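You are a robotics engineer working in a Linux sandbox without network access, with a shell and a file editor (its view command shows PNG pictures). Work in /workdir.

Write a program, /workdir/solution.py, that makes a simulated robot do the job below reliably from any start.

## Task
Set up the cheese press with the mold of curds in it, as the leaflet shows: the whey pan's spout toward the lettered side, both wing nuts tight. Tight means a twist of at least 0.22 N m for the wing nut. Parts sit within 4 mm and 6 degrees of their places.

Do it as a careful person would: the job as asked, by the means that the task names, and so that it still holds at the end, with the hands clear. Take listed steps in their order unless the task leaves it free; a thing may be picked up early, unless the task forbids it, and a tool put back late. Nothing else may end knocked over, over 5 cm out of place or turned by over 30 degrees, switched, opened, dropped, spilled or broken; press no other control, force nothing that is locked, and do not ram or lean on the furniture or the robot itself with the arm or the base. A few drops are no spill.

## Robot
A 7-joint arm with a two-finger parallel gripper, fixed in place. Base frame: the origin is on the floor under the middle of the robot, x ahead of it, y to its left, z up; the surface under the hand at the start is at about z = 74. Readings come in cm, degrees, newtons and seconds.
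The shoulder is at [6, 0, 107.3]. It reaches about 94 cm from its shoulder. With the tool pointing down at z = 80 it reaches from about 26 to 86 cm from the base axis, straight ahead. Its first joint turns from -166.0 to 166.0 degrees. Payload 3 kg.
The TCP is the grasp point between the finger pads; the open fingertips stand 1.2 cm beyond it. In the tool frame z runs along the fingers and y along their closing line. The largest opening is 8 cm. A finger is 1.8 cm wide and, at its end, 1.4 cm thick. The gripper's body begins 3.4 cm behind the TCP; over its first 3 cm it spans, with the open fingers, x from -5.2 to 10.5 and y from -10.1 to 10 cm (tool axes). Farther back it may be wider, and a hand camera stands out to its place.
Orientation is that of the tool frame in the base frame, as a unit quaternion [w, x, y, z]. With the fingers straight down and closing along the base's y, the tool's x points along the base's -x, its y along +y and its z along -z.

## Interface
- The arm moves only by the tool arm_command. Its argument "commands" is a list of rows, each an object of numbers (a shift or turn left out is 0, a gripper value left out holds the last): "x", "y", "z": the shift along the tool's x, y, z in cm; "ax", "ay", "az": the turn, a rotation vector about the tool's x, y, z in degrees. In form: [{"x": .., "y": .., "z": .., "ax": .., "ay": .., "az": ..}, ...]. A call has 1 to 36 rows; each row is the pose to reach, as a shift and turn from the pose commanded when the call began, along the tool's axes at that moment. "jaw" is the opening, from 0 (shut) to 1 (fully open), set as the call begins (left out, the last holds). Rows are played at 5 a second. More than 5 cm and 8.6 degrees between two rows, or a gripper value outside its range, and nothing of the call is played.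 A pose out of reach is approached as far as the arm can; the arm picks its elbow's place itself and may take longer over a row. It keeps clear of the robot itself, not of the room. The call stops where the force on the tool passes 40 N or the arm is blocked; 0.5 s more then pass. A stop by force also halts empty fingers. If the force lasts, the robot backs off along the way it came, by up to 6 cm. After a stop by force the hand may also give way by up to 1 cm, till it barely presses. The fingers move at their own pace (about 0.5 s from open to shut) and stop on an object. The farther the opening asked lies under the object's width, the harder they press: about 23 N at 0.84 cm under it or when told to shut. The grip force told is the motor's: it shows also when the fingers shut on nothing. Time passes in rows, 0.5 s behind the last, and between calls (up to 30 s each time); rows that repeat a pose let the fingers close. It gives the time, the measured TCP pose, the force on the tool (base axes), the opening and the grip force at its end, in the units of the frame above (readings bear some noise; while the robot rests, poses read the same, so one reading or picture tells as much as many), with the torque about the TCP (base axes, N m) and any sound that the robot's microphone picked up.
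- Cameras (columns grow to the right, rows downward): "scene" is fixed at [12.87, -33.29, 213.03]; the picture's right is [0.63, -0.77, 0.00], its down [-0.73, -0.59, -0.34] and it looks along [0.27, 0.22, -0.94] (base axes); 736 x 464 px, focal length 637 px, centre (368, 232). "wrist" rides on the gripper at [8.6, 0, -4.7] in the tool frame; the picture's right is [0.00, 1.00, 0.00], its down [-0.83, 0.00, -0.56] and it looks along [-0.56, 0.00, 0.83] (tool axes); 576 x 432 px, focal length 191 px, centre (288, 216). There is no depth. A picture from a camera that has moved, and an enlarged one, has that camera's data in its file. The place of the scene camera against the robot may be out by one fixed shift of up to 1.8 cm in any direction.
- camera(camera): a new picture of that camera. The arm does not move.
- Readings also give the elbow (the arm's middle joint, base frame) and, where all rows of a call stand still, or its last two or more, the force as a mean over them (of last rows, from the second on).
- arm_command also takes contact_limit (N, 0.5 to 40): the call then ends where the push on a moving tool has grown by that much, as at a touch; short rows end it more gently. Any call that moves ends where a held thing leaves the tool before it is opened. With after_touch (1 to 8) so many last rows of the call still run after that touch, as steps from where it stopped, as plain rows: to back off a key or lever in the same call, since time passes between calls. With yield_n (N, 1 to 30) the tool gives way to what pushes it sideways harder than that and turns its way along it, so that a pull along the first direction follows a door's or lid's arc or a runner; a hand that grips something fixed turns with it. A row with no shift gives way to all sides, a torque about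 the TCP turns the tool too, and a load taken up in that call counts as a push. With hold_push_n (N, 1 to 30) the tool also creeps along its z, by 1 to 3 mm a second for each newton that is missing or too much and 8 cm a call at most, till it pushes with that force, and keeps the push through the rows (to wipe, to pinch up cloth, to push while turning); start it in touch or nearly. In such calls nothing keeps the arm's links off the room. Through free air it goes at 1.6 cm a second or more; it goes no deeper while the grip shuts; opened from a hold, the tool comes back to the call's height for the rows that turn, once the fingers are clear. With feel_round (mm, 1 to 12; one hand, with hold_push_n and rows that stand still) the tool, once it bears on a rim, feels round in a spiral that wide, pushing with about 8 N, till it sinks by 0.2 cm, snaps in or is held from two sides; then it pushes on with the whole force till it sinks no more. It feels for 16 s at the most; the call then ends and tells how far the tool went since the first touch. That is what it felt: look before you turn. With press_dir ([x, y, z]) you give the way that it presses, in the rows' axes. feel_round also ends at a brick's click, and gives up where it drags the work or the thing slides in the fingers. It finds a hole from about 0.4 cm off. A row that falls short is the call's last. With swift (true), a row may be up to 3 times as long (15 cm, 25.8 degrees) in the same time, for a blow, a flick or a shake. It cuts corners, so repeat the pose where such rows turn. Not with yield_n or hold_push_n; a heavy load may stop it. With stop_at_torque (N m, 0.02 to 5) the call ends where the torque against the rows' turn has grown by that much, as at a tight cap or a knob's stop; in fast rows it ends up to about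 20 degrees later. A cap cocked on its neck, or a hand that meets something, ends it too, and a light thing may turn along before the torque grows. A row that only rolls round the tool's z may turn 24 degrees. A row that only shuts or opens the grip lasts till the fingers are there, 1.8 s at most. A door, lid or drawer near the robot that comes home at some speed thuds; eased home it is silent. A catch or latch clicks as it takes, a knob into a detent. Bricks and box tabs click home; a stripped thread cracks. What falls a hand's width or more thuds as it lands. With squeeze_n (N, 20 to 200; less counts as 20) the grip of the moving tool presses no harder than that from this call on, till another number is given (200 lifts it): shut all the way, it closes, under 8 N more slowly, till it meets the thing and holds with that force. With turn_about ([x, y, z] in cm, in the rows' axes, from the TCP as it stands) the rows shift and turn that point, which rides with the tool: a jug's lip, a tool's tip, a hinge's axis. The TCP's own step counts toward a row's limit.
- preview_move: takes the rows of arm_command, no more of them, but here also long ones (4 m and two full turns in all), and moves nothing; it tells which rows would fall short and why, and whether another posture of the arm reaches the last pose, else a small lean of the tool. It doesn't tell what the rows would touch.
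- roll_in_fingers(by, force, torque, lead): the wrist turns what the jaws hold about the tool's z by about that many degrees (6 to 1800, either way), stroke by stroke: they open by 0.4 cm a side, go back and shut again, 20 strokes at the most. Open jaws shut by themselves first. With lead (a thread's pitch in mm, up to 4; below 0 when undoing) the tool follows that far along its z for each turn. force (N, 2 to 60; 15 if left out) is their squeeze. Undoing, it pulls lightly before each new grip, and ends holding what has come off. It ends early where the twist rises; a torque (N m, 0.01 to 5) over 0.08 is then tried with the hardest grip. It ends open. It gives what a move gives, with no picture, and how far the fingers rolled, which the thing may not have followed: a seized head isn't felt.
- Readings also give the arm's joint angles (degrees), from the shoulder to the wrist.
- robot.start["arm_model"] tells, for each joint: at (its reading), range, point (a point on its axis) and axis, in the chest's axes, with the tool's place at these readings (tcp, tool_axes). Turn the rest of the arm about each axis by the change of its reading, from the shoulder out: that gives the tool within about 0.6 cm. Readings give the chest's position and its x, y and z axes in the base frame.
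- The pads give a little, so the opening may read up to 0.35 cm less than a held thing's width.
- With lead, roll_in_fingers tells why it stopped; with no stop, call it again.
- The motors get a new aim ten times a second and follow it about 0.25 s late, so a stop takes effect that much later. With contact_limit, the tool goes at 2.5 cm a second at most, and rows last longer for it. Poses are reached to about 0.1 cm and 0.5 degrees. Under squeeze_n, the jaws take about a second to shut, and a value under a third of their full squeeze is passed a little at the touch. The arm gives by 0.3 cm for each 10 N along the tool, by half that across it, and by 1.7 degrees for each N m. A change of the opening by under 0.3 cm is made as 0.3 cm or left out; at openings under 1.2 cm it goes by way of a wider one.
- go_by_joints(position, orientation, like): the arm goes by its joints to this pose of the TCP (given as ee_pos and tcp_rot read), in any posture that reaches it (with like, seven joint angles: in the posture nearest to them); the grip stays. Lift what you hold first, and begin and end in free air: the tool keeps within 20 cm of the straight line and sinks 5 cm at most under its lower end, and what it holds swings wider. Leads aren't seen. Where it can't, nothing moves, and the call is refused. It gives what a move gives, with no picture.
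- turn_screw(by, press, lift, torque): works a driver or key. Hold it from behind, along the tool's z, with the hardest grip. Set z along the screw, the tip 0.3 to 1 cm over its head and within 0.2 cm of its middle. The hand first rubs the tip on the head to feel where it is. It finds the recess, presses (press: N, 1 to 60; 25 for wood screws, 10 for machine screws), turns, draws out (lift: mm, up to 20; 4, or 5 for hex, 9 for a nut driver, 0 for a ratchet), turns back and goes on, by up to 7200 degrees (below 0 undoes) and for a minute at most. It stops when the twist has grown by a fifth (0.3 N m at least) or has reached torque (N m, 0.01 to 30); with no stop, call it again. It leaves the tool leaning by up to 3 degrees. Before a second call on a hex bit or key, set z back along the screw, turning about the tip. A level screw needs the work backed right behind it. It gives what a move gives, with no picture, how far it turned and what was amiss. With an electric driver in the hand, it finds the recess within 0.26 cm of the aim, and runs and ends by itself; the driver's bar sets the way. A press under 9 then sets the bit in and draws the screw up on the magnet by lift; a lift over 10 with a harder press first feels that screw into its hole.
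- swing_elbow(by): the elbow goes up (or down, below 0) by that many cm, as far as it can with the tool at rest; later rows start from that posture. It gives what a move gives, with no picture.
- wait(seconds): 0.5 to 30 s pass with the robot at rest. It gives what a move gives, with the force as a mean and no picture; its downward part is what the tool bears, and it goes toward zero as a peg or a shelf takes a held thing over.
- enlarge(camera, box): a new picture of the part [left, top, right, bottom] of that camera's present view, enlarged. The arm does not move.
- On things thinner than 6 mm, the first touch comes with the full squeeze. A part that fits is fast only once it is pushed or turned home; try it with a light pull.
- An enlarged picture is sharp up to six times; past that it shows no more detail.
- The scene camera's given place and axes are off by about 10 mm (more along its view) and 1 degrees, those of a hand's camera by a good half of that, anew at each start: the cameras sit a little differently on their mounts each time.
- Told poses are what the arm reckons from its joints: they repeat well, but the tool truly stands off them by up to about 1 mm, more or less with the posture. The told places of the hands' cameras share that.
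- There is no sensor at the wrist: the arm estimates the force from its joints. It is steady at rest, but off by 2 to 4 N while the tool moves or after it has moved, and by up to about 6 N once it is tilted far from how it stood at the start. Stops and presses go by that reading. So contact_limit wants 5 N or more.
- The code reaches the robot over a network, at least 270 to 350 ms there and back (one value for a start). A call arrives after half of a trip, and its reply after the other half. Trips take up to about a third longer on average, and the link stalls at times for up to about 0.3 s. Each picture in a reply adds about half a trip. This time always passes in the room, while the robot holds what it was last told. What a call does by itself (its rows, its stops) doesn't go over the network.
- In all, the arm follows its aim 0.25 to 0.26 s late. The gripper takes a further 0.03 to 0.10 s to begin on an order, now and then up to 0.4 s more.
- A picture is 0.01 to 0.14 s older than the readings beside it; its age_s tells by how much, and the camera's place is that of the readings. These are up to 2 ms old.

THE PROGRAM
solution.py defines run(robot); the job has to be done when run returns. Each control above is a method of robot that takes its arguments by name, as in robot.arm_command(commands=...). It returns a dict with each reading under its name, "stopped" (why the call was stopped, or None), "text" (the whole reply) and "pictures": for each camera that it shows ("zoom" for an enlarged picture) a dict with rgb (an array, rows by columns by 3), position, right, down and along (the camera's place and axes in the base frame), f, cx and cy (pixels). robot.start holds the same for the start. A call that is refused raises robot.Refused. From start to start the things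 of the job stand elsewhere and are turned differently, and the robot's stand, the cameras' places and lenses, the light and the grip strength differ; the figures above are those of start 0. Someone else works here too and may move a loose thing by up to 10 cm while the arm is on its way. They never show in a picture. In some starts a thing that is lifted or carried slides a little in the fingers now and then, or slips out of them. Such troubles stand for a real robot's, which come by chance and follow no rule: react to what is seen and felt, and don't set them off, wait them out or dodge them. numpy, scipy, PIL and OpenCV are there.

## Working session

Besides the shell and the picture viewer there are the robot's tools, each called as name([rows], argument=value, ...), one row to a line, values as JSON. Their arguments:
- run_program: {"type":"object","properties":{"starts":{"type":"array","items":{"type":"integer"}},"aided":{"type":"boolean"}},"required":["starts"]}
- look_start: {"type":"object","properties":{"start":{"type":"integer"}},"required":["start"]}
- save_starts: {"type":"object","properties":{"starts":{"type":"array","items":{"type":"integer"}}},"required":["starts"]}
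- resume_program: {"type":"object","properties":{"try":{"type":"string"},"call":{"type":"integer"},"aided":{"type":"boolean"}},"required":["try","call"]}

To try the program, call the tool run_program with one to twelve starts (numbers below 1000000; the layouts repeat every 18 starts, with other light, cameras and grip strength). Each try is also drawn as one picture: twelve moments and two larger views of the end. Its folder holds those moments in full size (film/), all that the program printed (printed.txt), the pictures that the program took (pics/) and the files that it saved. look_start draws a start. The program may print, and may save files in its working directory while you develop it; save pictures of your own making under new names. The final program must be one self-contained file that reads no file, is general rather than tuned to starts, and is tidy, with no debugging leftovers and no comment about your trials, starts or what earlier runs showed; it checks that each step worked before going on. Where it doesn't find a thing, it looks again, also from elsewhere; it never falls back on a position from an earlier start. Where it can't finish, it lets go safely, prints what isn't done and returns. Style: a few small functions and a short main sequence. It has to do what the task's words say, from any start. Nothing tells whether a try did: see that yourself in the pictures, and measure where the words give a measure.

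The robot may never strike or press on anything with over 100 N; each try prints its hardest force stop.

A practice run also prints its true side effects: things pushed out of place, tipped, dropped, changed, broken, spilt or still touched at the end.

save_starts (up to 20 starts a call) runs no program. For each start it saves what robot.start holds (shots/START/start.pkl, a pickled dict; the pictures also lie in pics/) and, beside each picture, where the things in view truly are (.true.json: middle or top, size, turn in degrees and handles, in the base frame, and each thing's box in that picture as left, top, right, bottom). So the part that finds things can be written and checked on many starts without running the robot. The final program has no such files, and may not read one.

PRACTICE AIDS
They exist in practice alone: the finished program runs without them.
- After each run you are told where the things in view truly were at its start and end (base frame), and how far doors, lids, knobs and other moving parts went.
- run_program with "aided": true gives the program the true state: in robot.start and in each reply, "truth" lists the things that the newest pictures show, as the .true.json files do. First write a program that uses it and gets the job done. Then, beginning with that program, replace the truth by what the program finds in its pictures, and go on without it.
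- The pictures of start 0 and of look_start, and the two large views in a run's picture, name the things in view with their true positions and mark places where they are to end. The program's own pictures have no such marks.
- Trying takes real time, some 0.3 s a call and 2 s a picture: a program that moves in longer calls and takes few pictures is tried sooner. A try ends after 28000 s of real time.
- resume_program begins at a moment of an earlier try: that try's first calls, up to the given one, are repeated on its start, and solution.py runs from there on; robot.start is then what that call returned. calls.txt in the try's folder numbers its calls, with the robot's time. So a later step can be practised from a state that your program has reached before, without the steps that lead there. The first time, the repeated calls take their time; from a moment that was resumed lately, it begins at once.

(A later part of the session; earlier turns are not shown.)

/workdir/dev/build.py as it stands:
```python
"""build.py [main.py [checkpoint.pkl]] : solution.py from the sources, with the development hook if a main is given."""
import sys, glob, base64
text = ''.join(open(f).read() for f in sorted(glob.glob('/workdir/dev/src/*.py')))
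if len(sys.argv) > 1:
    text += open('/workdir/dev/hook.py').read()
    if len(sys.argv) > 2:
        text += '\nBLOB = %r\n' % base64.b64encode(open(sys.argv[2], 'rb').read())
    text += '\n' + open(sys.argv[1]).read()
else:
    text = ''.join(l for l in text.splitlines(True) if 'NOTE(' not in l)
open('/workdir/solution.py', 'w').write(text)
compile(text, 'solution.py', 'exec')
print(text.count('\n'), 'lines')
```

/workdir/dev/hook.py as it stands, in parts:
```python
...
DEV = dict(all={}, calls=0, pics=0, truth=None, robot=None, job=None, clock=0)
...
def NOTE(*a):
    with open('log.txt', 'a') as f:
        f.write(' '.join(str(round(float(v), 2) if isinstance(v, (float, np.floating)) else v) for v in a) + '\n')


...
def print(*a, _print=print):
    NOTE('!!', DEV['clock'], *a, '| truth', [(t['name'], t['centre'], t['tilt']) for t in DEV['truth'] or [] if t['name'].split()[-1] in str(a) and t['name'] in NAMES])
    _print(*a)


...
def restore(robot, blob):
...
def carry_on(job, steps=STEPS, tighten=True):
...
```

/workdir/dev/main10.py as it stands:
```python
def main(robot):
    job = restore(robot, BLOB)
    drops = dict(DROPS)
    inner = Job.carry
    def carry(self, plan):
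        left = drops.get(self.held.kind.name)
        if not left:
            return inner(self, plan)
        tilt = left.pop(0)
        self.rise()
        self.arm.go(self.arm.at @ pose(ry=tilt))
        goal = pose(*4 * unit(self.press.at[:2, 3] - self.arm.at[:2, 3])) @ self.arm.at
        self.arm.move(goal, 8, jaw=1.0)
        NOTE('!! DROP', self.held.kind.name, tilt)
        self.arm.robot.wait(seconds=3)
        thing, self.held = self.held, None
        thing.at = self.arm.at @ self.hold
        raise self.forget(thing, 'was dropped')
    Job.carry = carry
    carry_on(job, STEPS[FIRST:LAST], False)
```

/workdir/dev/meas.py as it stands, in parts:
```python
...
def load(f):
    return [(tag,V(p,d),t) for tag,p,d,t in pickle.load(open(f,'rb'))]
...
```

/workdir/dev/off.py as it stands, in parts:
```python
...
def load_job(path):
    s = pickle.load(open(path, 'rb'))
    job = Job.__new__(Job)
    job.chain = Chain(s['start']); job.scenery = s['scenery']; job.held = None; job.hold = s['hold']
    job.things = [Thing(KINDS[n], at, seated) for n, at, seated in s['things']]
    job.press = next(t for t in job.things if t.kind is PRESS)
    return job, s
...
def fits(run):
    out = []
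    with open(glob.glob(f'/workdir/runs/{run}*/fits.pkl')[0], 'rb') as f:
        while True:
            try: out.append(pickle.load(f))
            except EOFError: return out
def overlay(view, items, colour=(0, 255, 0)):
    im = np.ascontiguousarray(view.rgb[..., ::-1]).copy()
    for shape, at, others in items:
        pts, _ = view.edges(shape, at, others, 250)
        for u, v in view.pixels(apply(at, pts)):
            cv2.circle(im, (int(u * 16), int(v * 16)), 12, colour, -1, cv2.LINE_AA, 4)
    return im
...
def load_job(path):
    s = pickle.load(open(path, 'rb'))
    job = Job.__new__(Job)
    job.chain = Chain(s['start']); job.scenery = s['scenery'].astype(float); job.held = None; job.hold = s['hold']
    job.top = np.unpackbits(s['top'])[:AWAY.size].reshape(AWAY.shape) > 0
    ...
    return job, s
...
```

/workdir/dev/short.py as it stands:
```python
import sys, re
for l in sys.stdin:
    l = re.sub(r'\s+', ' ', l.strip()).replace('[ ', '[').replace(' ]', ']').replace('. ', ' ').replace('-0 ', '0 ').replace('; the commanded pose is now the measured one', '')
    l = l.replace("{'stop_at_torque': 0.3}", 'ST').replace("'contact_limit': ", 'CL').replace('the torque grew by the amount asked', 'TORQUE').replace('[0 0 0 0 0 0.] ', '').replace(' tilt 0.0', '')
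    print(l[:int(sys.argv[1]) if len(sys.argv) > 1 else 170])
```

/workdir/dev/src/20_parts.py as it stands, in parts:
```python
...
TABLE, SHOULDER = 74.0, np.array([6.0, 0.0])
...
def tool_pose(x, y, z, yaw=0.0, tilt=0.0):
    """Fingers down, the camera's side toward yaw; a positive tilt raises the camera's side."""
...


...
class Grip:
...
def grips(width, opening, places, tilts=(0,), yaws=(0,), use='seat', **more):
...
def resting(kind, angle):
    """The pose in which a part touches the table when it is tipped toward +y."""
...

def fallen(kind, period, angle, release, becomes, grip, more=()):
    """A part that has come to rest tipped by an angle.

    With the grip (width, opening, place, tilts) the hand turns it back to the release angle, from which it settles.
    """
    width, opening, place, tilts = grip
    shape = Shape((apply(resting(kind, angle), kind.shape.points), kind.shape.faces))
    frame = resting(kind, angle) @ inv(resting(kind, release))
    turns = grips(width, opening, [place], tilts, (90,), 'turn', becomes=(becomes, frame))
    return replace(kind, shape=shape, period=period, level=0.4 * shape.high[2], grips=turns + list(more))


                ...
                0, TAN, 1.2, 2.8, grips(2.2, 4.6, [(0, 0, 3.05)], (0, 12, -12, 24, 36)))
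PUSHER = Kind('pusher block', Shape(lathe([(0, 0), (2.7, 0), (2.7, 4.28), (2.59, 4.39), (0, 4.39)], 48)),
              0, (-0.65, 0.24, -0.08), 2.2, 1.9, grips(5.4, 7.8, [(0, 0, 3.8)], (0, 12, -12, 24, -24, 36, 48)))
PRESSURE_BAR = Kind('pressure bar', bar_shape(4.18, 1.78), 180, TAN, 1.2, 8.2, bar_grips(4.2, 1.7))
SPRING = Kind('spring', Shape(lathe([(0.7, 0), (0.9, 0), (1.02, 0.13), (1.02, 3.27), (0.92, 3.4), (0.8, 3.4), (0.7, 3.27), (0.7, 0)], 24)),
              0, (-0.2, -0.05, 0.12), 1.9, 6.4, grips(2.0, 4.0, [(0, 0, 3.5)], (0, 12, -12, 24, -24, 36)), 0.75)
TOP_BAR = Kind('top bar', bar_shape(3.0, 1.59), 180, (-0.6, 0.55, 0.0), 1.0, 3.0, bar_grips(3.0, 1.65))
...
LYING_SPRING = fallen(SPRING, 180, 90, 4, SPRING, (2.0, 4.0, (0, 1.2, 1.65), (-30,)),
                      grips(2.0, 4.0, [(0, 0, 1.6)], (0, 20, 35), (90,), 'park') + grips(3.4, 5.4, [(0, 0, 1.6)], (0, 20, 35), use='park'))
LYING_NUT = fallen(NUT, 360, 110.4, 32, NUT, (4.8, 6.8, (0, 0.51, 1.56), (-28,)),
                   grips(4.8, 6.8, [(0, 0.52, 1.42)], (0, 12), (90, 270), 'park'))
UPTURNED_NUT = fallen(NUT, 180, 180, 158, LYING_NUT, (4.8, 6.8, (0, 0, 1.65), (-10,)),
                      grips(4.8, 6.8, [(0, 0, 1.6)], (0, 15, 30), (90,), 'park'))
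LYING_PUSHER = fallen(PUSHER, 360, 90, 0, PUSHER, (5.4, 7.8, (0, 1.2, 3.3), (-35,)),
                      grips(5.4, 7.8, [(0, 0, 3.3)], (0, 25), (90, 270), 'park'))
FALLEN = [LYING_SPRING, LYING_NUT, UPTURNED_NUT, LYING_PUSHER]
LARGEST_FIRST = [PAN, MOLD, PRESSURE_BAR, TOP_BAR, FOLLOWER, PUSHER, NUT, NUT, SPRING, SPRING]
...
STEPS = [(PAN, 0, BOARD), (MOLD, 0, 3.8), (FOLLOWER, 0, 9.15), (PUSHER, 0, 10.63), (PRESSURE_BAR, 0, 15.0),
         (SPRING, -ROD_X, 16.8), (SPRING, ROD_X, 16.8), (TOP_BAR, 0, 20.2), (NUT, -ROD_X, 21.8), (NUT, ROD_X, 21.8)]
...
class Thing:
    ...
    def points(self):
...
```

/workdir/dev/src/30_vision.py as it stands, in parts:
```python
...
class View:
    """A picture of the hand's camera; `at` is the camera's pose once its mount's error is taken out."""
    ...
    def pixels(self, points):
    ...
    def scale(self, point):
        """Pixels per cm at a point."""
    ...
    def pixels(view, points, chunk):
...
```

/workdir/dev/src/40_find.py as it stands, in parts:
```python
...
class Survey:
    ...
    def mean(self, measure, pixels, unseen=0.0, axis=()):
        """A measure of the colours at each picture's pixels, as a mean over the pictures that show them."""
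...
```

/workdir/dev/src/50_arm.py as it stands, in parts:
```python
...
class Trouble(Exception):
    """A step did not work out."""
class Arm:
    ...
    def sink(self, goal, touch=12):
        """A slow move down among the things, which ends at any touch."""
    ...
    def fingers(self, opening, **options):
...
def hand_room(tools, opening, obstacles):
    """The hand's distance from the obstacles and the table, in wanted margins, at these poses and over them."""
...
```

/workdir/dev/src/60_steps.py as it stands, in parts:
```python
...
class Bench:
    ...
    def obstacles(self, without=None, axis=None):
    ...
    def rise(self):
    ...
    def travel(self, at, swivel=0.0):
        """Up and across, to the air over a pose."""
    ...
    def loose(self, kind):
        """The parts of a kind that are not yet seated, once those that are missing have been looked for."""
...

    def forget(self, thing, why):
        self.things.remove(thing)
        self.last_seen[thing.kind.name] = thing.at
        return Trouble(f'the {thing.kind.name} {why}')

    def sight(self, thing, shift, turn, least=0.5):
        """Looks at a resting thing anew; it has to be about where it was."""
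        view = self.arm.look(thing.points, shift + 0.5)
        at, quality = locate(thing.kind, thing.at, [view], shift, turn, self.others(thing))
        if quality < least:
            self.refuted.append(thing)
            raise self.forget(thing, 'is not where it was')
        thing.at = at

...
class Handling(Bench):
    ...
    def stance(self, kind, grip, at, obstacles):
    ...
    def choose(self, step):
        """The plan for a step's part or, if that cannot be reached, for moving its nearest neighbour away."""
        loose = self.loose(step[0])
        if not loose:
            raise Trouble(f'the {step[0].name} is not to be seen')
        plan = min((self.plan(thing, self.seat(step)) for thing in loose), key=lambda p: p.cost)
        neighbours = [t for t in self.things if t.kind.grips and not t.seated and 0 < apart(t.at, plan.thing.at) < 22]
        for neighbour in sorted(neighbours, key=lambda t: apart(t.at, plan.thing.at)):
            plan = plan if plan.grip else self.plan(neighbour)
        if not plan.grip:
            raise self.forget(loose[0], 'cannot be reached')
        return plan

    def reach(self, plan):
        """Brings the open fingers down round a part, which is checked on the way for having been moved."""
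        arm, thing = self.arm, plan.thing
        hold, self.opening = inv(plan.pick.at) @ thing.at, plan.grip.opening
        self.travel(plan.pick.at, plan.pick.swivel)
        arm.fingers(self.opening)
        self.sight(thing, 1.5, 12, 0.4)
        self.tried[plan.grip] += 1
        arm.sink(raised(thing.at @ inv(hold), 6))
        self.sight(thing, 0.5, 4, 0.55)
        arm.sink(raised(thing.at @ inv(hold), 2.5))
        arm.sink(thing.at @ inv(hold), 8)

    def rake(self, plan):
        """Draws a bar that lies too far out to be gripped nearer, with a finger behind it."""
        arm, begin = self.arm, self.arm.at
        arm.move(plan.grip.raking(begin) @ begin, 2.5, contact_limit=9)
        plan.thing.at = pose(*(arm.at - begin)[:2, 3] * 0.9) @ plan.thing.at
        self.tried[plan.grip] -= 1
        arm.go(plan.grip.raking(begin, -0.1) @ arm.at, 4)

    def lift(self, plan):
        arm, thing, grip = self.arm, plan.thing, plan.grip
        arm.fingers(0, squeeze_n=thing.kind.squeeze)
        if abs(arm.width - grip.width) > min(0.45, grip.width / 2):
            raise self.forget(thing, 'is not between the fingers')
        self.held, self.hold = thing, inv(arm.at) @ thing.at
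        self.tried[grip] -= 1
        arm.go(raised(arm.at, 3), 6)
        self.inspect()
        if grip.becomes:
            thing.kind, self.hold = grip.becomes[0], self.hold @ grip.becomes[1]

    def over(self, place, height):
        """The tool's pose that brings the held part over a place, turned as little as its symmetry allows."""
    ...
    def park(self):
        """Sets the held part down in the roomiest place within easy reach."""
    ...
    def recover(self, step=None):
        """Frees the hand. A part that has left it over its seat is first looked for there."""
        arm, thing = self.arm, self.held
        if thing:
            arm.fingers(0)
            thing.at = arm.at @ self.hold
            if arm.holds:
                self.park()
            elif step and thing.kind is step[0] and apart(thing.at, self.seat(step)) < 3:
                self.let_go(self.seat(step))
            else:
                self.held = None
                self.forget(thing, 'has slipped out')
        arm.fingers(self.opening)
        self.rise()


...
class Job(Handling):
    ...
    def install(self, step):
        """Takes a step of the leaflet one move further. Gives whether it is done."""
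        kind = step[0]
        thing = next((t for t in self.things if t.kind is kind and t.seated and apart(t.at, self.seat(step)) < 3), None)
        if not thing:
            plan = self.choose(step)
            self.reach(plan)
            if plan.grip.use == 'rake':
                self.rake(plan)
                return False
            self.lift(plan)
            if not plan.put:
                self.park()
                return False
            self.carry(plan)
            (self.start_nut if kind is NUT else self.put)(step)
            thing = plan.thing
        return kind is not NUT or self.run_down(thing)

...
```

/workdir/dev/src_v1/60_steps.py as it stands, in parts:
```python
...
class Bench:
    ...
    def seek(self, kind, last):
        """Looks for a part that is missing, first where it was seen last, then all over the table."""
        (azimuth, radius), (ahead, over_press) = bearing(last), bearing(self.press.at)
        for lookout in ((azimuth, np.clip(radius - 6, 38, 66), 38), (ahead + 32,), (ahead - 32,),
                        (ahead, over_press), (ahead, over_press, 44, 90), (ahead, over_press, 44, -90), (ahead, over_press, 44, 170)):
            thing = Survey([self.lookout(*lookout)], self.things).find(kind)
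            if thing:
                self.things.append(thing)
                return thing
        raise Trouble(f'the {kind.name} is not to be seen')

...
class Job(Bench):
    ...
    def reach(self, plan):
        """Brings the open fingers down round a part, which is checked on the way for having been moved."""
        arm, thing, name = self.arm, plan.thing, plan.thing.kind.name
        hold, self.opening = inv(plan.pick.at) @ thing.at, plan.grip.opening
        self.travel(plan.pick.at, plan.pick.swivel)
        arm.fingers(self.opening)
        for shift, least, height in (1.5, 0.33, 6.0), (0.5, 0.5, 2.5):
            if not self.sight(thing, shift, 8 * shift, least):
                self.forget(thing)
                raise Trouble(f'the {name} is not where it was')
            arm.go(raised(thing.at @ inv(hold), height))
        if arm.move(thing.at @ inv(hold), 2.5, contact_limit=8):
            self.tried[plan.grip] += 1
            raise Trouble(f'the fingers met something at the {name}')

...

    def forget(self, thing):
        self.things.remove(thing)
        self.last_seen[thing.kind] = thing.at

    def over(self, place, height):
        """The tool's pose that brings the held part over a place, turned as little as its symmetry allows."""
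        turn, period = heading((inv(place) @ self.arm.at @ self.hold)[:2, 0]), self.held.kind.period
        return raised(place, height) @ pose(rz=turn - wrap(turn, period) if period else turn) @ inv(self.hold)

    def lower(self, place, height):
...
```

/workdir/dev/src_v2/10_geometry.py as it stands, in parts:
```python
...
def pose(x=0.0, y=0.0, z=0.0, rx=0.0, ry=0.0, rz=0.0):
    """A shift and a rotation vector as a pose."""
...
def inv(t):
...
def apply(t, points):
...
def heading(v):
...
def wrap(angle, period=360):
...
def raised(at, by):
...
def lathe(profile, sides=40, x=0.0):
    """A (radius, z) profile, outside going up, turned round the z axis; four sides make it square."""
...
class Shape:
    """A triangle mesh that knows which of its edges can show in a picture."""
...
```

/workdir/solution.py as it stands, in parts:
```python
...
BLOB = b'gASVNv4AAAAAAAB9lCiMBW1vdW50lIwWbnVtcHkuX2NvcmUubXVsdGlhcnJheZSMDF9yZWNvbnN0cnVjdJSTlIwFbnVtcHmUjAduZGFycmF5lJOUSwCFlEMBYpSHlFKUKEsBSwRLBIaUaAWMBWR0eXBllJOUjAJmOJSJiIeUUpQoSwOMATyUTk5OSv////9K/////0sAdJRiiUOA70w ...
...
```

```bash
cd /workdir; python3 - <<'E'
p='dev/src/20_parts.py'; s=open(p).read()
s=s.replace("Shape(lathe([(0.7, 0), (0.9, 0), (1.02, 0.13), (1.02, 3.27), (0.92, 3.4), (0.8, 3.4), (0.7, 3.27), (0.7, 0)], 24))","Shape(lathe([(0.72, 0), (0.9, 0), (1.0, 0.13), (1.0, 3.27), (0.72, 3.27), (0.72, 0)], 24))")
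s=s.replace("(0, 12, -12, 24, -24, 36)), 0.75)","(0, 12, -12, 24, -24, 36)), 0.85)")
open(p,'w').write(s)
p='dev/src/60_steps.py'; s=open(p).read()
s=s.replace("""        if not plan.grip:
            raise self.forget(loose[0], 'cannot be reached')""","""        if not plan.grip:
            raise self.refute(loose[0], 'cannot be reached')""")
s=s.replace("""            self.refuted.append(thing)
            raise self.forget(thing, 'is not where it was')""","""            raise self.refute(thing, 'is not where it was')""")
s=s.replace("""    def sight(self""","""    def refute(self, thing, why):
        self.refuted.append(thing)
        return self.forget(thing, why)

    def sight(self""")
open(p,'w').write(s)
E
cat > dev/main11.py <<'E'
def topple(job, kind, lying, grip, angle):
    saved = kind.grips
    kind.grips = grips(*grip, (90,), 'turn', becomes=(lying, inv(resting(kind, angle))))
    thing = job.loose(kind)[0]
    plan = job.plan(thing)
    try:
        job.reach(plan); job.lift(plan); job.park()
    finally:
        kind.grips = saved
    job.rise()
    job.forget(thing, '')

def main(robot):
    job = restore(robot, BLOB)
    topple(job, PUSHER, LYING_PUSHER, (5.4, 7.8, [(0, 0, 3.6)], (40,)), 72)
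    carry_on(job, STEPS[3:5], False)
    topple(job, SPRING, LYING_SPRING, (2.0, 4.0, [(0, 0, 3.2)], (40,)), 55)
    carry_on(job, STEPS[5:7], False)
E
python3 dev/build.py dev/main11.py runs/025_start48/cp_put3.pkl
```

```text
1597 lines
```

resume_program(try="025_start48", call=134, aided=true)

```text
start 48: the program ran to its end; ended at 295 s after 14 calls; force stops 0; side effects: curd pusher is still touched; picture: runs/029_start48/film.png
truly, at the start (base frame, cm): cheese press middle [34.8, 45.7, 85.5], turned -133.0 degrees; whey pan middle [13.4, 57.4, 75.0], turned -167.0 degrees; cheese mold middle [47.5, 23.9, 78.1], turned -86.0 degrees; follower disc middle [57.8, 6.8, 75.6], turned -37.0 degrees; pusher block middle [2.3, 71.3, 76.2], turned 71.0 degrees; pressure bar middle [23.2, 72.9, 74.9], turned -46.0 degrees; press spring middle [55.1, 32.8, 75.7], turned 77.0 degrees; press spring middle [46.6, 41.0, 75.7], turned -156.0 degrees; top bar middle [48.0, 65.5, 74.8], turned 135.0 degrees; wing nut middle [36.6, 29.8, 75.2], turned -123.0 degrees; wing nut middle [53.3, 44.9, 75.2], turned 155.0 degrees; leaflet middle [78.3, 46.5, 87.3], turned -44.0 degrees
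truly, at the end (base frame, cm): cheese press middle [34.8, 45.7, 85.5], turned -133.0 degrees; whey pan middle [33.4, 47.1, 78.4], turned -133.0 degrees; cheese mold middle [34.6, 45.9, 81.9], turned -54.0 degrees; pusher block middle [2.2, 71.2, 79.2], turned 71.0 degrees; pressure bar middle [23.2, 72.9, 74.9], turned -46.0 degrees; press spring middle [55.1, 32.8, 75.7], turned 77.0 degrees; top bar middle [48.0, 65.5, 74.8], turned 135.0 degrees; wing nut middle [36.6, 29.8, 75.2], turned -123.0 degrees; enamel jug middle [28.5, 107.7, 82.5], turned -54.0 degrees
CRASH 'there is no room to set the {thing.kind.name} down')
<run_path>.Trouble: there is no room to set the pusher block down
```

```bash
cd /workdir; python3 - <<'E'
exec(open('dev/off.py').read())
job,s=load_job('runs/025_start48/cp_put3.pkl')
g=tool_pose(0,0,3.6,90,40)
for ang in (72,-72):
    t=pose(z=TABLE)@resting(PUSHER,ang)@g
    print(t[:3,2],t[:3,0],t[:3,3],hand_room(t[None],7.8,cKDTree([[0,0,0]])))
t=pose(z=TABLE)@LYING_PUSHER.grips[0].at; print(t[:3,2],t[:3,0])
t=pose(z=TABLE)@inv(LYING_PUSHER.grips[0].becomes[1])@LYING_PUSHER.grips[0].at; print(t[:3,2],t[:3,0])
obst=job.obstacles()
for turn in range(0,360,45):
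    st=job.stance(LYING_PUSHER,Grip(resting(PUSHER,72)@g,0,7.8),pose(10,58,TABLE,rz=turn),obst); print(turn,st.cost)
E
tail -8 runs/029_start48/log.txt | cut -c1-200
```

```text
[ 0.   -0.53 -0.85] [ 0.    0.85 -0.53] [ 0.    1.35 77.67] [2.94]
[0.   0.93 0.37] [ 0.   -0.37  0.93] [ 0.   -1.35 77.67] [-4.88]
[-0.   -0.57 -0.82] [ 0.    0.82 -0.57]
[-0.    0.82 -0.57] [0.   0.57 0.82]
0 0.4060537716556307
45 inf
90 1.4782789929937663
135 0.9011883768957227
180 0.5663420242528274
225 0.2669128773772447
270 0.28904669781215725
315 0.3397459550249773
    r = inner(self, *a)
  File "solution.py", line 1198, in park
    raise Trouble(f'there is no room to set the {thing.kind.name} down')
<run_path>.Trouble: there is no room to set the pusher block down

!! 294.2 CRASH 'there is no room to set the {thing.kind.name} down')
<run_path>.Trouble: there is no room to set the pusher block down
 | truth [('pusher block', [2.2, 71.2, 79.2], 0)]
```

```bash
cd /workdir; python3 - <<'E'
p='dev/src/60_steps.py'; s=open(p).read()
a=s.index("        arm, thing = self.arm, plan.thing\n        hold, self.opening"); b=s.index("    def rake(self")
s=s[:a]+'''        arm, thing, grip = self.arm, plan.thing, plan.grip
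        thing.at, self.opening = plan.pick.at @ inv(grip.at), grip.opening
        self.travel(plan.pick.at, plan.pick.swivel)
        arm.fingers(self.opening)
        self.sight(thing, 1.5, 12, 0.4)
        self.tried[grip] += 1
        arm.sink(raised(thing.at @ grip.at, 6))
        self.sight(thing, 0.5, 4, 0.55)
        arm.sink(raised(thing.at @ grip.at, 2.5))
        arm.sink(thing.at @ grip.at, 8)

'''+s[b:]
open(p,'w').write(s)
E
python3 dev/build.py dev/main11.py runs/025_start48/cp_put3.pkl
```

```text
1597 lines
```

resume_program(try="025_start48", call=134, aided=true)

```text
start 48: the program ran to its end; ended at 761 s after 216 calls; force stops 0; side effects: none; picture: runs/030_start48/film.png
truly, at the start (base frame, cm): cheese press middle [34.8, 45.7, 85.5], turned -133.0 degrees; whey pan middle [13.4, 57.4, 75.0], turned -167.0 degrees; cheese mold middle [47.5, 23.9, 78.1], turned -86.0 degrees; follower disc middle [57.8, 6.8, 75.6], turned -37.0 degrees; pusher block middle [2.3, 71.3, 76.2], turned 71.0 degrees; pressure bar middle [23.2, 72.9, 74.9], turned -46.0 degrees; press spring middle [55.1, 32.8, 75.7], turned 77.0 degrees; press spring middle [46.6, 41.0, 75.7], turned -156.0 degrees; top bar middle [48.0, 65.5, 74.8], turned 135.0 degrees; wing nut middle [36.6, 29.8, 75.2], turned -123.0 degrees; wing nut middle [53.3, 44.9, 75.2], turned 155.0 degrees; leaflet middle [78.3, 46.5, 87.3], turned -44.0 degrees
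truly, at the end (base frame, cm): cheese press middle [34.8, 45.7, 85.5], turned -133.0 degrees; whey pan middle [33.4, 47.1, 78.4], turned -133.0 degrees; cheese mold middle [34.6, 45.9, 81.9], turned -54.0 degrees; follower disc middle [34.6, 45.9, 84.8], turned 11.0 degrees; pusher block middle [34.6, 45.9, 86.8], turned -24.0 degrees; pressure bar middle [34.6, 45.9, 89.9], turned -133.0 degrees; press spring middle [40.9, 52.8, 92.5], turned 94.0 degrees; press spring middle [28.2, 38.9, 92.5], turned 7.0 degrees; top bar middle [48.0, 65.5, 74.8], turned 135.0 degrees; wing nut middle [36.6, 29.8, 75.2], turned -123.0 degrees; wing nut middle [53.3, 44.9, 75.2], turned 155.0 degrees
DONE
Again: the spring is not where it was.
DONE
```

```bash
cd /workdir; grep -v "^   #" runs/030_start48/log.txt | grep -v "cheese press q\|pressure bar" | head -70 | python3 dev/short.py 150; ls runs/030_start48/pics | wc -l;  ls runs/030_start48/pics | head -5; ls runs/030_start48/pics | tail -2; ls runs/030_start48/*.jpg
```

```text
> reach pusher block g0 turn cost 6.1 sw 0
fit p2 pusher block q 0.87 at [2.39 71.48 74.] moved [0.01 0.02 0 0 0 -0.] err [0.09 0.18 0.] -0.0 true tilt 0
fit p3 pusher block q 0.85 at [2.39 71.41 74.] moved [-0.03 -0.01 0 0 0 -0.] err [0.09 0.11 0.] -0.0 true tilt 0
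fit p4 pusher block q 0.93 at [2.37 71.38 77.05] tilt 0.1 moved [0.01 0.02 -0.06 0.02 0.02 0.13] err [0.07 0.08 0.05] 0.0 true tilt 0
fit p4 pusher block q 0.93 at [2.37 71.39 77.05] tilt 0.14 moved [0.16 0.03 -0.06 -0.15 1.77 0.38] err [0.07 0.09 0.05] -0.0 true tilt 0
> park
> seek pusher block
SURVEY 1
FIND pusher block LYING3 [63.41 8.56] 135 err 0.12 TRUE [([63.3, 8.5, 76.7], 92)] 0
> reach pusher block g0 turn cost 6.3 sw 0
fit p12 pusher block q 0.98 at [63.32 8.52 74.] moved [0.03 0.01 0 0 0 -0.63] err [0.02 0.02 1.1] -0.0 true tilt 92
fit p13 pusher block q 0.69 at [63.33 8.5 74.] moved [-0.02 0 0 0 0 -1.01] err [0.03 0 1.1] -0.0 true tilt 92
fit p14 pusher block q 0.95 at [63.34 8.48 76.92]8 moved [0.05 -0.02 0.06 0 -0.01 -0.13] err [0.04 -0.02 1.12] 0.0 true tilt 92
fit p14 pusher block q 0.95 at [63.51 8.65 77.06] tilt 5.65 moved [-0.04 -0.02 0.02 -0.05 2.35 -0.69] err [0.21 0.15 1.26] -0.0 true tilt 92
> park
> recover
> reach pusher block g0 seat cost 0.0 sw 0
fit p15 pusher block q 0.83 at [50.07 12.97 74.] moved [-0.02 0.01 0 0 0 0.] err [0.07 0.17 0.] -0.0 true tilt 0
fit p16 pusher block q 0.82 at [50.06 12.93 74.] moved [0.03 0.03 0 0 0 0.] err [0.06 0.13 0.] -0.0 true tilt 0
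fit p17 pusher block q 1.0 at [50.05 12.94 77.06] tilt 0.3 moved [0.02 0.01 -0.06 -0.1 -0.28 0.06] err [0.15 0.14 0.06] -0.0 true tilt 0
fit p17 pusher block q 1.0 at [50.05 12.94 77.06] tilt 0.36 moved [0.03 0.01 -0.06 -0.11 2.46 0.33] err [0.15 0.14 0.06] -0.0 true tilt 0
fit p18 pusher block q 0.95 at [34.66 45.96 103.07] tilt 0.24 moved [0.01 -0.02 -0.06 0.1 -0.02 0.07] err [0.06 0.16 0.07] 0.0 true tilt 0
fit p18 pusher block q 0.93 at [34.66 45.96 103.07] tilt 0.2 moved [-0.14 -0.02 -0.05 0.09 2.84 0.24] err [0.06 0.16 0.07] 0.0 true tilt 0
> put
fit p21 pusher block q 0.91 at [34.54 46.05 88.04] tilt 0.17 moved [0 0 -0.02 0.03 0.03 0.04] err [0.04 0.05 0.04] -0.0 true tilt 0
fit p21 pusher block q 0.91 at [34.54 46.05 88.04] tilt 0.14 moved [0 0 -0.02 0.04 0.05 0.17] err [0.04 0.05 0.04] -0.0 true tilt 0
seat pusher block 0.02
fit p23 pusher block q 0.72 at [34.65 46.03 84.63] moved [0.04 0 0 0 0 0.] err [0.05 0.13 0.03] 0.0 true tilt 0
== checkpoint put4 call 72 clock 442.4 real 147
> put
== checkpoint put5 call 100 clock 499.4 real 193
!! 499.4 DONE | truth []
> withdraw
> recover
> reach spring g0 turn cost 6.1 sw 0
fit p34 press spring q 0.61 at [46.77 41.08 74.] moved [-0.07 0.01 0 0 0 0.] err [0.17 0.08 0.] -0.0 true tilt 0
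fit p35 press spring q 0.75 at [46.76 41.14 74.] moved [0.05 0.01 0 0 0 0.] err [0.16 0.14 0.] -0.0 true tilt 0
fit p36 press spring q 0.79 at [46.7 41.17 76.97] tilt 0.72 moved [0.05 0 0.09 -0.42 -0.48 -0.32] err [0.1 0.07 -0.03] 0.0 true tilt 0
fit p36 press spring q 0.81 at [47.33 41.26 76.69] tilt 10.79 moved [0.22 0.01 -0.16 -0.51 0.52 -1.67] err [0.73 0.16 -0.31] -0.0 true tilt 0
> park
> seek spring
SURVEY 2
FIND spring [8.85 65.74] 0 err 0.72 TRUE [([55.1, 32.8, 75.7], 0), ([8.4, 66.3, 75.0], 90)] 0
> reach spring g0 seat cost 0.0 sw 0
fit p44 press spring q 0.44 at [8.54 65.46 74.] moved [0.02 0.01 0 0 0 0.] err [0.14 -0.84 0.3] -0.0 true tilt 90
fit p45 press spring q 0.41 at [8.91 65.32 74.] moved [0.03 0.02 0 0 0 0.] err [0.51 -0.98 0.3] -0.0 true tilt 90
!! 583.7 Again: the spring is not where it was | truth [('press spring', [55.1, 32.8, 75.7], 0), ('press spring', [8.4, 66.3, 75.0], 90)]
> recover
> seek spring
SURVEY 3
FIND spring LYING0 [8.54 66.46] 2 err 0.21 TRUE [([55.1, 32.8, 75.7], 0), ([8.4, 66.3, 75.0], 90)] 0
> reach spring g1 seat cost 0.3 sw 0
fit p53 press spring q 0.56 at [55.24 32.95 74.] moved [0 0.06 0 0 0 -0.] err [0.14 0.15 0.] 0.0 true tilt 0
fit p54 press spring q 0.68 at [55.16 32.87 74.] moved [0.01 -0.02 0 0 0 -0.] err [0.06 0.07 0.] 0.0 true tilt 0
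fit p55 press spring q 0.67 at [55.14 32.88 77.08] tilt 1.16 moved [0.08 0.01 -0.06 -0.29 -1.12 -0.07] err [0.04 -0.02 0.08] 0.0 true tilt 0
fit p55 press spring q 0.64 at [55.32 33.31 76.56] tilt 5.08 moved [-0.09 0 -0.02 -1.14 0.26 -0.54] err [0.22 0.41 -0.44] -0.0 true tilt 0
fit p56 press spring q 0.74 at [41.19 52.98 103.07] tilt 1.84 moved [0.05 -0.03 -0.04 0.08 -0.43 0.02] err [0.09 0.08 0.17] -0.0 true tilt 1
fit p56 press spring q 0.74 at [41.24 53.51 103.23] tilt 15.88 moved [0.19 0 -0.19 -0.39 -0.48 -0.36] err [0.14 0.61 0.33] -0.0 true tilt 1
> put
fit p59 press spring q 0.72 at [41.13 52.99 98.73] tilt 0.31 moved [0.02 0.01 -0.01 0.35 -0.36 0.12] err [0.13 -0.01 0.23] -0.0 true tilt 1
fit p59 press spring q 0.77 at [41.14 53.04 98.75] tilt 6.18 moved [0 0.04 0.09 0.68 7.8 1.1] err [0.14 0.04 0.25] 0.0 true tilt 1
seat spring -0.3
fit p61 press spring q 0.68 at [41.04 52.92 90.8] moved [0 0.02 0 0 0 0.] err [0.14 0.12 0.] -0.0 true tilt 0
== checkpoint put6 call 169 clock 644.4 real 309
> reach spring g0 turn cost 6.3 sw 0
fit p62 press spring q 0.4 at [8.53 66.5 74.] moved [0.01 -0.04 0 0 0 0.16] err [0.13 0.2 0.3] 0.0 true tilt 90
fit p63 press spring q 0.67 at [8.61 66.61 74.] moved [0.02 0.1 0 0 0 0.66] err [0.21 0.31 0.3] -0.0 true tilt 90
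fit p64 press spring q 0.84 at [8.61 66.47 77.01] tilt 0.33 moved [0.1 0 -0.08 -0.04 0.33 -0.03] err [0.11 0.27 0.31] 0.0 true tilt 90
fit p64 press spring q 0.89 at [8.62 66.29 77.12] tilt 2.59 moved [0.16 -0.01 -0.1 -0.1 0.21 -0.59] err [0.12 0.09 0.42] 0.0 true tilt 90
> park
148
163_zoom.json
163_zoom.png
165_wrist.json
165_wrist.png
171_zoom.json
395_zoom.json
395_zoom.png
runs/030_start48/ov044_036_spring.jpg
runs/030_start48/ov045_037_spring.jpg
runs/030_start48/ov062_050_spring.jpg
```

```bash
cd /workdir; cat >> dev/off.py <<'E'
def picture(run, n):
    fs = sorted((x for x in glob.glob(f'/workdir/runs/{run}*/pics/*.png') if '/000_' not in x), key=lambda x: int(os.path.basename(x).split('_')[0]))
    f = fs[n - 1]
    p = json.load(open(f[:-4] + '.json')); p['rgb'] = cv2.imread(f)[..., ::-1].copy()
    return p
def crops(items, path='/workdir/dev/a.png', half=3.5, size=280, cols=2):
    ims = []
    for run, n, shape in items:
        f = [f for f in fits(run) if f['n'] == n][0]
        v = View(picture(run, n), f['mount'], f['width'])
        mid = apply(f['at'], shape.points.mean(0)); c = v.pixels(mid); s = int(v.scale(mid) * half)
        cut = lambda im: cv2.resize(cv2.getRectSubPix(np.ascontiguousarray(im), (2 * s, 2 * s), (float(c[0]), float(c[1]))), (size, size), interpolation=cv2.INTER_CUBIC)
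        ims.append(np.hstack([cut(v.rgb[..., ::-1]), cut(overlay(v, [(shape, f['at'], ())]))]))
    while len(ims) % cols: ims.append(0 * ims[0])
    cv2.imwrite(path, np.vstack([np.hstack(ims[i:i + cols]) for i in range(0, len(ims), cols)]))
E
python3 - <<'E'
exec(open('dev/off.py').read())
r='030_start48'
crops([(r,12,LYING_PUSHER.shape),(r,13,LYING_PUSHER.shape),(r,44,SPRING.shape),(r,45,SPRING.shape),(r,62,LYING_SPRING.shape),(r,63,LYING_SPRING.shape)],half=4)
E
```

```text
(no output)
```

View /workdir/dev/a.png

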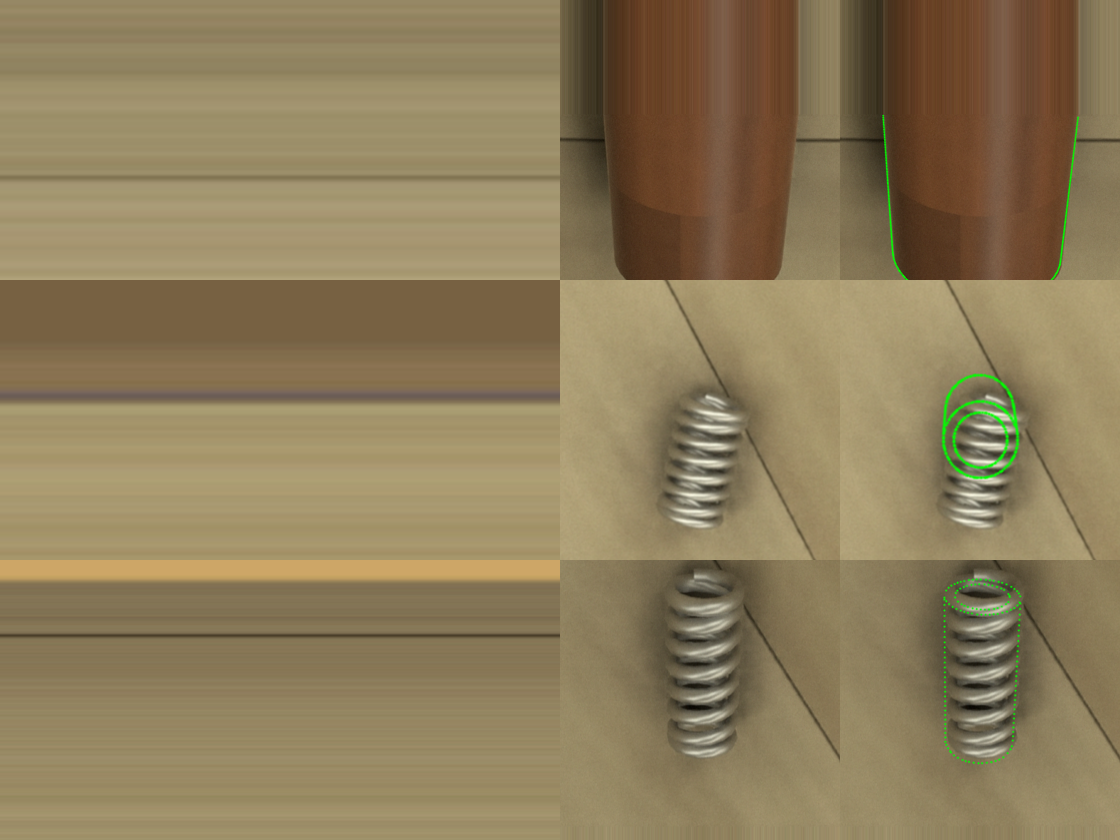

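```bash
cd /workdir; ls runs/030_start48/pics/*.png | head -3; sed -n '133,138p' runs/030_start48/calls.txt; python3 - <<'E'
exec(open('dev/off.py').read())
v,k,t=saved('runs/030_start48/sv1.pkl')
c=v[0].pixels(np.array([63.4,8.5,76.7])); print(c)
a=cv2.resize(cv2.getRectSubPix(np.ascontiguousarray(v[0].rgb[...,::-1]),(160,160),tuple(map(float,c))),(432,432),interpolation=cv2.INTER_CUBIC)
cv2.imwrite('dev/a.png',np.hstack([a]+[picture('030_start48',n)['rgb'][...,::-1] for n in (11,12)]))
E
```

```text
runs/030_start48/pics/163_zoom.png
runs/030_start48/pics/165_wrist.png
runs/030_start48/pics/171_zoom.png
133 261.4 s camera
134 262.1 s enlarge
135 263.5 s wait
136 263.9 s camera
137 266.0 s arm_command
138 273.5 s arm_command
[848.08 499.05]
```

View /workdir/dev/a.png

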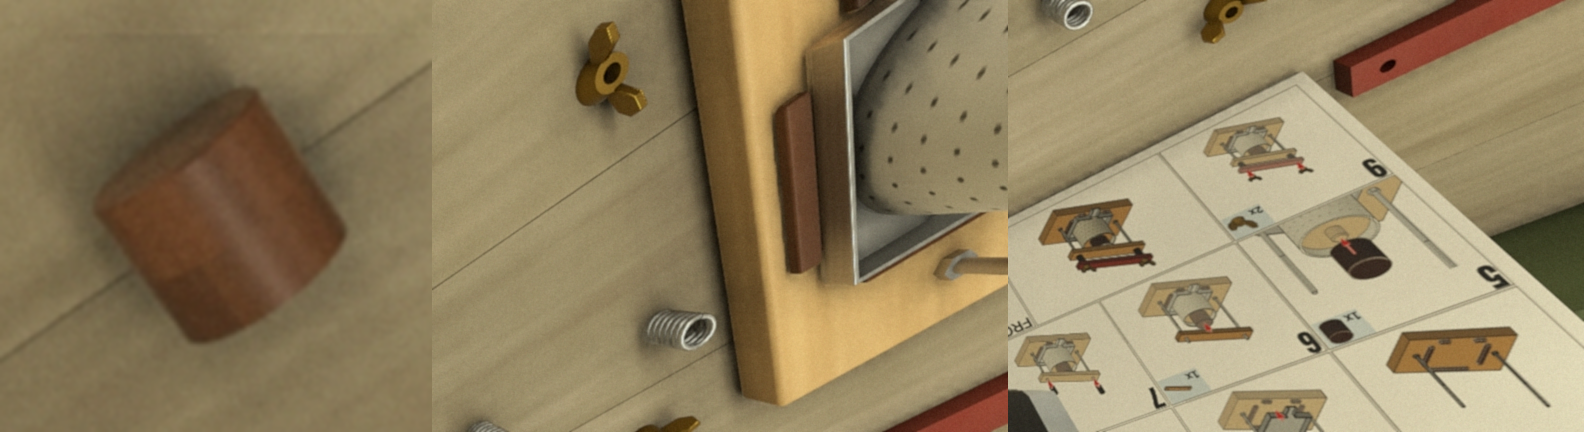

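```bash
cd /workdir; python3 - <<'E'
p='dev/src/20_parts.py'; s=open(p).read()
s=s.replace("Shape(lathe([(0, 0), (2.7, 0), (2.7, 4.28), (2.59, 4.39), (0, 4.39)], 48))","Shape(lathe([(0, 2), (1.2, 2), (1.2, 0), (2.7, 0), (2.7, 4.28), (2.59, 4.39), (0, 4.39)], 48))")
s=s.replace("def fallen(kind, period, angle, release, becomes, grip, more=()):","def fallen(kind, period, angle, release, becomes, grip, more=(), clear=1.0):")
s=s.replace("grips=turns + list(more))","grips=turns + list(more), clear=clear)")
s=s.replace("grips(3.4, 5.4, [(0, 0, 1.6)], (0, 20, 35), use='park'))","grips(3.4, 5.4, [(0, 0, 1.6)], (0, 20, 35), use='park'), 0.7)")
s=s.replace("FALLEN = [LYING_SPRING, LYING_NUT, UPTURNED_NUT, LYING_PUSHER]","""UPTURNED_PUSHER = fallen(PUSHER, 0, 180, 100, LYING_PUSHER, (5.4, 7.8, (0, 0.6, 3.6), (-30,)),
                         grips(5.4, 7.8, [(0, 0, 3.8)], (0, 25), use='park'), 0.88)
FALLEN = [LYING_SPRING, LYING_NUT, UPTURNED_NUT, LYING_PUSHER, UPTURNED_PUSHER]""")
open(p,'w').write(s)
p='dev/src/60_steps.py'; s=open(p).read()
s=s.replace("raise self.forget(thing, 'is not between the fingers')","raise self.refute(thing, 'is not between the fingers')")
s=s.replace("""            if not plan.put:
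                self.park()
                return False
""","""            if not plan.put:
                self.park()
                if plan.grip.becomes:
                    self.forget(plan.thing)
                return False
""")
s=s.replace("""    def forget(self, thing, why):
        self.things.remove(thing)
        self.last_seen[thing.kind.name] = thing.at
        return Trouble(f'the {thing.kind.name} {why}')

    def refute(self, thing, why):
        self.refuted.append(thing)
        return self.forget(thing, why)
""","""    def forget(self, thing):
        self.things.remove(thing)
        self.last_seen[thing.kind.name] = thing.at

    def refute(self, thing, why):
        self.forget(thing)
        self.refuted.append(thing)
        return Trouble(f'the {thing.kind.name} {why}')
""")
s=s.replace("self.forget(thing, 'has slipped out')","self.forget(thing)")
open(p,'w').write(s)
s=open('dev/main11.py').read()
s=s[:s.index('def main')].replace("job.forget(thing, '')","return thing")+'''def main(robot):
    job = restore(robot, BLOB)
    thing = topple(job, PUSHER, LYING_PUSHER, (5.4, 7.8, [(0, 0, 3.6)], (40,)), 72)
    job.forget(thing)
    thing = job.loose(PUSHER)[0]
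    t = [t for t in DEV['truth'] if t['name'] == 'pusher block']
    NOTE(t)
    if abs(wrap(heading(thing.at[:2, 0]) - heading(job.last_seen['pusher block'][:2, 0]))) < 90:
        thing.at = thing.at @ pose(rz=180)
    carry_on(job, STEPS[3:4], False)
'''
open('dev/main11.py','w').write(s)
s=open('dev/main10.py').read().replace("raise self.forget(thing, 'was dropped')","self.forget(thing)\n        raise Trouble('dropped')")
open('dev/main10.py','w').write(s)
E
python3 dev/build.py dev/main11.py runs/025_start48/cp_put3.pkl
```

```text
1605 lines
```

resume_program(try="025_start48", call=134, aided=true)

```text
start 48: the program ran to its end; ended at 874 s after 249 calls; force stops 0; side effects: none; picture: runs/031_start48/film.png
truly, at the start (base frame, cm): cheese press middle [34.8, 45.7, 85.5], turned -133.0 degrees; whey pan middle [13.4, 57.4, 75.0], turned -167.0 degrees; cheese mold middle [47.5, 23.9, 78.1], turned -86.0 degrees; follower disc middle [57.8, 6.8, 75.6], turned -37.0 degrees; pusher block middle [2.3, 71.3, 76.2], turned 71.0 degrees; pressure bar middle [23.2, 72.9, 74.9], turned -46.0 degrees; press spring middle [55.1, 32.8, 75.7], turned 77.0 degrees; press spring middle [46.6, 41.0, 75.7], turned -156.0 degrees; top bar middle [48.0, 65.5, 74.8], turned 135.0 degrees; wing nut middle [36.6, 29.8, 75.2], turned -123.0 degrees; wing nut middle [53.3, 44.9, 75.2], turned 155.0 degrees; leaflet middle [78.3, 46.5, 87.3], turned -44.0 degrees
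truly, at the end (base frame, cm): cheese press middle [34.8, 45.7, 85.5], turned -133.0 degrees; whey pan middle [33.4, 47.1, 78.4], turned -133.0 degrees; cheese mold middle [34.6, 45.9, 81.9], turned -54.0 degrees; follower disc middle [34.6, 45.9, 84.8], turned 11.0 degrees; pusher block middle [34.5, 45.9, 86.8], turned 7.0 degrees; pressure bar middle [23.2, 72.9, 74.9], turned -46.0 degrees; press spring middle [55.1, 32.8, 75.7], turned 77.0 degrees; press spring middle [46.6, 41.0, 75.7], turned -156.0 degrees; top bar middle [48.0, 65.5, 74.8], turned 135.0 degrees; wing nut middle [36.6, 29.8, 75.2], turned -123.0 degrees; wing nut middle [53.3, 44.9, 75.2], turned 155.0 degrees
Again: the pusher block is not where it was.
DONE
```

```bash
cd /workdir; grep -v "^   #" runs/031_start48/log.txt | grep -v "cheese press q\|pressure bar\|SURVEY\|recover" | awk '!s[$2$3$4]++ || !/fit/' | head -70 | python3 dev/short.py 130
```

```text
> reach pusher block g0 turn cost 6.1 sw 0
fit p2 pusher block q 0.88 at [2.37 71.48 74.] moved [0.01 0.01 0 0 0 -0.] err [0.07 0.18 0.] -0.0 true tilt 0
fit p3 pusher block q 0.86 at [2.4 71.41 74.] moved [-0.03 0.01 0 0 0 -0.] err [0.1 0.11 0.] -0.0 true tilt 0
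fit p4 pusher block q 0.92 at [2.43 71.37 76.99] tilt 0.11 moved [0 0.06 0.02 0.05 0.04 0.11] err [0.13 0.07 -0.01] 0.0 true tilt 
> park
> seek pusher block
FIND pusher block LYING3 [63.55 8.73] 137 err 0.06 TRUE [([63.5, 8.7, 76.7], 92)] 0
[{'name': 'pusher block', 'centre': [63.5, 8.7, 76.7], 'size': [5.4, 5.4, 4.4], 'yaw': -39.0, 'tilt': 92, 'foot_top_z': [72.9, 80.
> reach pusher block g2 park cost 7.0 sw 0
fit p12 pusher block q 0.44 at [63.56 8.75 74.] moved [0 -0.07 0 0 0 -0.16] err [0.06 0.05 1.1] -0.0 true tilt 92
fit p13 pusher block q 0.62 at [63.62 8.8 74.] moved [0.01 -0.02 0 0 0 0.28] err [0.12 0.1 1.1] 0.0 true tilt 92
fit p14 pusher block q 0.59 at [63.58 8.85 77.05] tilt 1.12 moved [0.05 0.05 -0.05 -0.11 -1.12 0.51] err [0.18 0.15 1.15] 0.0 true
> park
> reach pusher block g2 park cost 7.0 sw 0
fit p15 pusher block q 0.46 at [62.78 9.42 74.] moved [0.02 -0.01 0 0 0 1.56] err [0.08 0.02 1.1] -0.0 true tilt 92
fit p16 pusher block q 0.63 at [62.86 9.53 74.] moved [-0.02 0.03 0 0 0 0.21] err [0.16 0.13 1.1] -0.0 true tilt 92
fit p17 pusher block q 0.64 at [62.8 9.63 77.08] tilt 1.47 moved [0.06 0.1 -0.08 -0.27 -1.44 0.27] err [0.2 0.23 1.18] 0.0 true ti
> park
> reach pusher block g2 park cost 7.0 sw 0
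fit p18 pusher block q 0.45 at [61.86 10.23 74.] moved [0.04 -0.01 0 0 0 0.94] err [0.06 0.13 1.1] 0.0 true tilt 92
fit p19 pusher block q 0.63 at [61.94 10.28 74.] moved [0.03 0 0 0 0 0.07] err [0.14 0.18 1.1] -0.0 true tilt 92
fit p20 pusher block q 0.59 at [61.97 10.31 76.99] tilt 1.17 moved [0.03 0 0.01 -0.05 -1.17 0.23] err [0.17 0.21 1.19] -0.0 true t
> park
> reach pusher block g2 park cost 7.0 sw 0
fit p21 pusher block q 0.45 at [62.68 9.53 74.] moved [0.05 -0.01 0 0 0 1.56] err [0.08 0.03 1.1] 0.0 true tilt 92
fit p22 pusher block q 0.62 at [62.76 9.59 74.] moved [0.01 0.01 0 0 0 0.22] err [0.16 0.09 1.1] 0.0 true tilt 92
fit p23 pusher block q 0.61 at [62.83 9.63 77.04] tilt 1.23 moved [0 -0.02 -0.04 0.03 -1.23 0.44] err [0.13 0.13 1.14] -0.0 true t
> park
> reach pusher block g2 park cost 7.0 sw 0
fit p24 pusher block q 0.46 at [62.71 9.47 74.] moved [0.03 -0.03 0 0 0 0.12] err [0.11 0.07 1.1] -0.0 true tilt 92
fit p25 pusher block q 0.62 at [62.8 9.57 74.] moved [-0.01 0.04 0 0 0 0.13] err [0.2 0.17 1.1] -0.0 true tilt 92
fit p26 pusher block q 0.65 at [62.84 9.57 77.03] tilt 1.81 moved [0.07 -0.02 -0.03 0.04 -1.81 0.26] err [0.14 0.17 1.13] 0.0 true
> park
> reach pusher block g2 park cost 7.0 sw 0
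fit p27 pusher block q 0.47 at [63.32 8.8 74.] moved [0 -0.07 0 0 0 0.52] err [0.12 0.1 1.2] 0.0 true tilt 92
fit p28 pusher block q 0.62 at [63.39 8.86 74.] moved [0 0 0 0 0 0.18] err [0.19 0.16 1.2] -0.0 true tilt 92
fit p29 pusher block q 0.59 at [63.37 8.87 77.02] tilt 1.1 moved [0.07 0.01 -0.02 -0.01 -1.1 0.44] err [0.17 0.17 1.22] -0.0 true 
> park
> reach pusher block g2 park cost 7.0 sw 0
fit p30 pusher block q 0.46 at [61.92 10.21 74.] moved [0.02 -0.06 0 0 0 0.94] err [0.12 0.11 1.] -0.0 true tilt 92
fit p31 pusher block q 0.63 at [61.98 10.28 74.] moved [0 -0.01 0 0 0 0.08] err [0.18 0.18 1.] -0.0 true tilt 92
fit p32 pusher block q 0.66 at [62.07 10.39 77.06] tilt 2.27 moved [-0.01 0.01 -0.06 -0.11 -2.27 0.23] err [0.17 0.19 1.06] -0.0 t
> park
> reach pusher block g2 park cost 7.0 sw 0
fit p33 pusher block q 0.45 at [62.62 9.46 74.] moved [-0.03 -0.01 0 0 0 1.74] err [0.12 0.06 1.] 0.0 true tilt 92
fit p34 pusher block q 0.63 at [62.7 9.54 74.] moved [0 0.02 0 0 0 0.16] err [0.2 0.14 1.] -0.0 true tilt 92
fit p35 pusher block q 0.6 at [62.77 9.58 77.06] tilt 1.22 moved [0 -0.02 -0.06 0.05 -1.22 0.46] err [0.17 0.18 1.06] -0.0 true ti
> park
> reach pusher block g2 park cost 7.0 sw 0
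fit p36 pusher block q 0.44 at [62.8 9.37 74.] moved [0.03 -0.04 0 0 0 0.13] err [0.1 0.07 1.] 0.0 true tilt 92
fit p37 pusher block q 0.63 at [62.87 9.43 74.] moved [0.01 0 0 0 0 0.26] err [0.17 0.13 1.] -0.0 true tilt 92
fit p38 pusher block q 0.66 at [62.97 9.51 77.09] tilt 2.27 moved [0.01 -0.01 -0.09 0.05 -2.27 0.58] err [0.17 0.21 1.09] 0.0 true
> park
> reach pusher block g2 park cost 7.0 sw 0
fit p39 pusher block q 0.26 at [61.48 10.74 74.] moved [-0.03 0.05 0 0 0 -0.78] err [0.28 -0.16 0.3] -0.0 true tilt 92
!! 746.2 Again: the pusher block is not where it was | truth [('pusher block', [61.2, 10.9, 76.7], 92)]
> seek pusher block
FIND pusher block LYING3 [61.33 11.02] 135 err 0.18 TRUE [([61.2, 10.9, 76.7], 92)] 0
> reach pusher block g0 turn cost 6.3 sw 0
fit p47 pusher block q 0.98 at [61.28 10.97 74.] moved [0 -0.01 0 0 0 0.72] err [0.08 0.07 0.3] 0.0 true tilt 92
fit p48 pusher block q 0.69 at [61.29 10.96 74.] moved [-0.01 0 0 0 0 -0.87] err [0.09 0.06 0.3] -0.0 true tilt 92
fit p49 pusher block q 0.95 at [61.29 10.9 76.95] tilt 0.14 moved [0.06 -0.04 0.02 0.06 0.05 -0.14] err [0.09 0 0.25] -0.0 true ti
> park
> seek pusher block
FIND pusher block [59.73 3.35] 0 err 0.2 TRUE [([59.6, 3.2, 76.2], 0)] 0
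> reach pusher block g0 seat cost 0.0 sw 0
fit p57 pusher block q 0.83 at [59.73 3.32 74.] moved [0.02 0.02 0 0 0 -0.] err [0.13 0.12 0.] 0.0 true tilt 0
fit p58 pusher block q 0.84 at [59.73 3.28 74.] moved [0.02 0.04 0 0 0 -0.] err [0.13 0.08 0.] 0.0 true tilt 0
fit p59 pusher block q 0.99 at [59.63 3.29 76.96] tilt 0.11 moved [0.09 0.06 0.04 -0.04 -0.1 0.] err [0.03 0.09 0.06] 0.0 true til
fit p60 pusher block q 0.94 at [34.65 45.91 103.03] tilt 0.18 moved [0 -0.03 -0.02 -0.09 -0.06 0.01] err [0.05 0.11 0.03] 0.0 true
```

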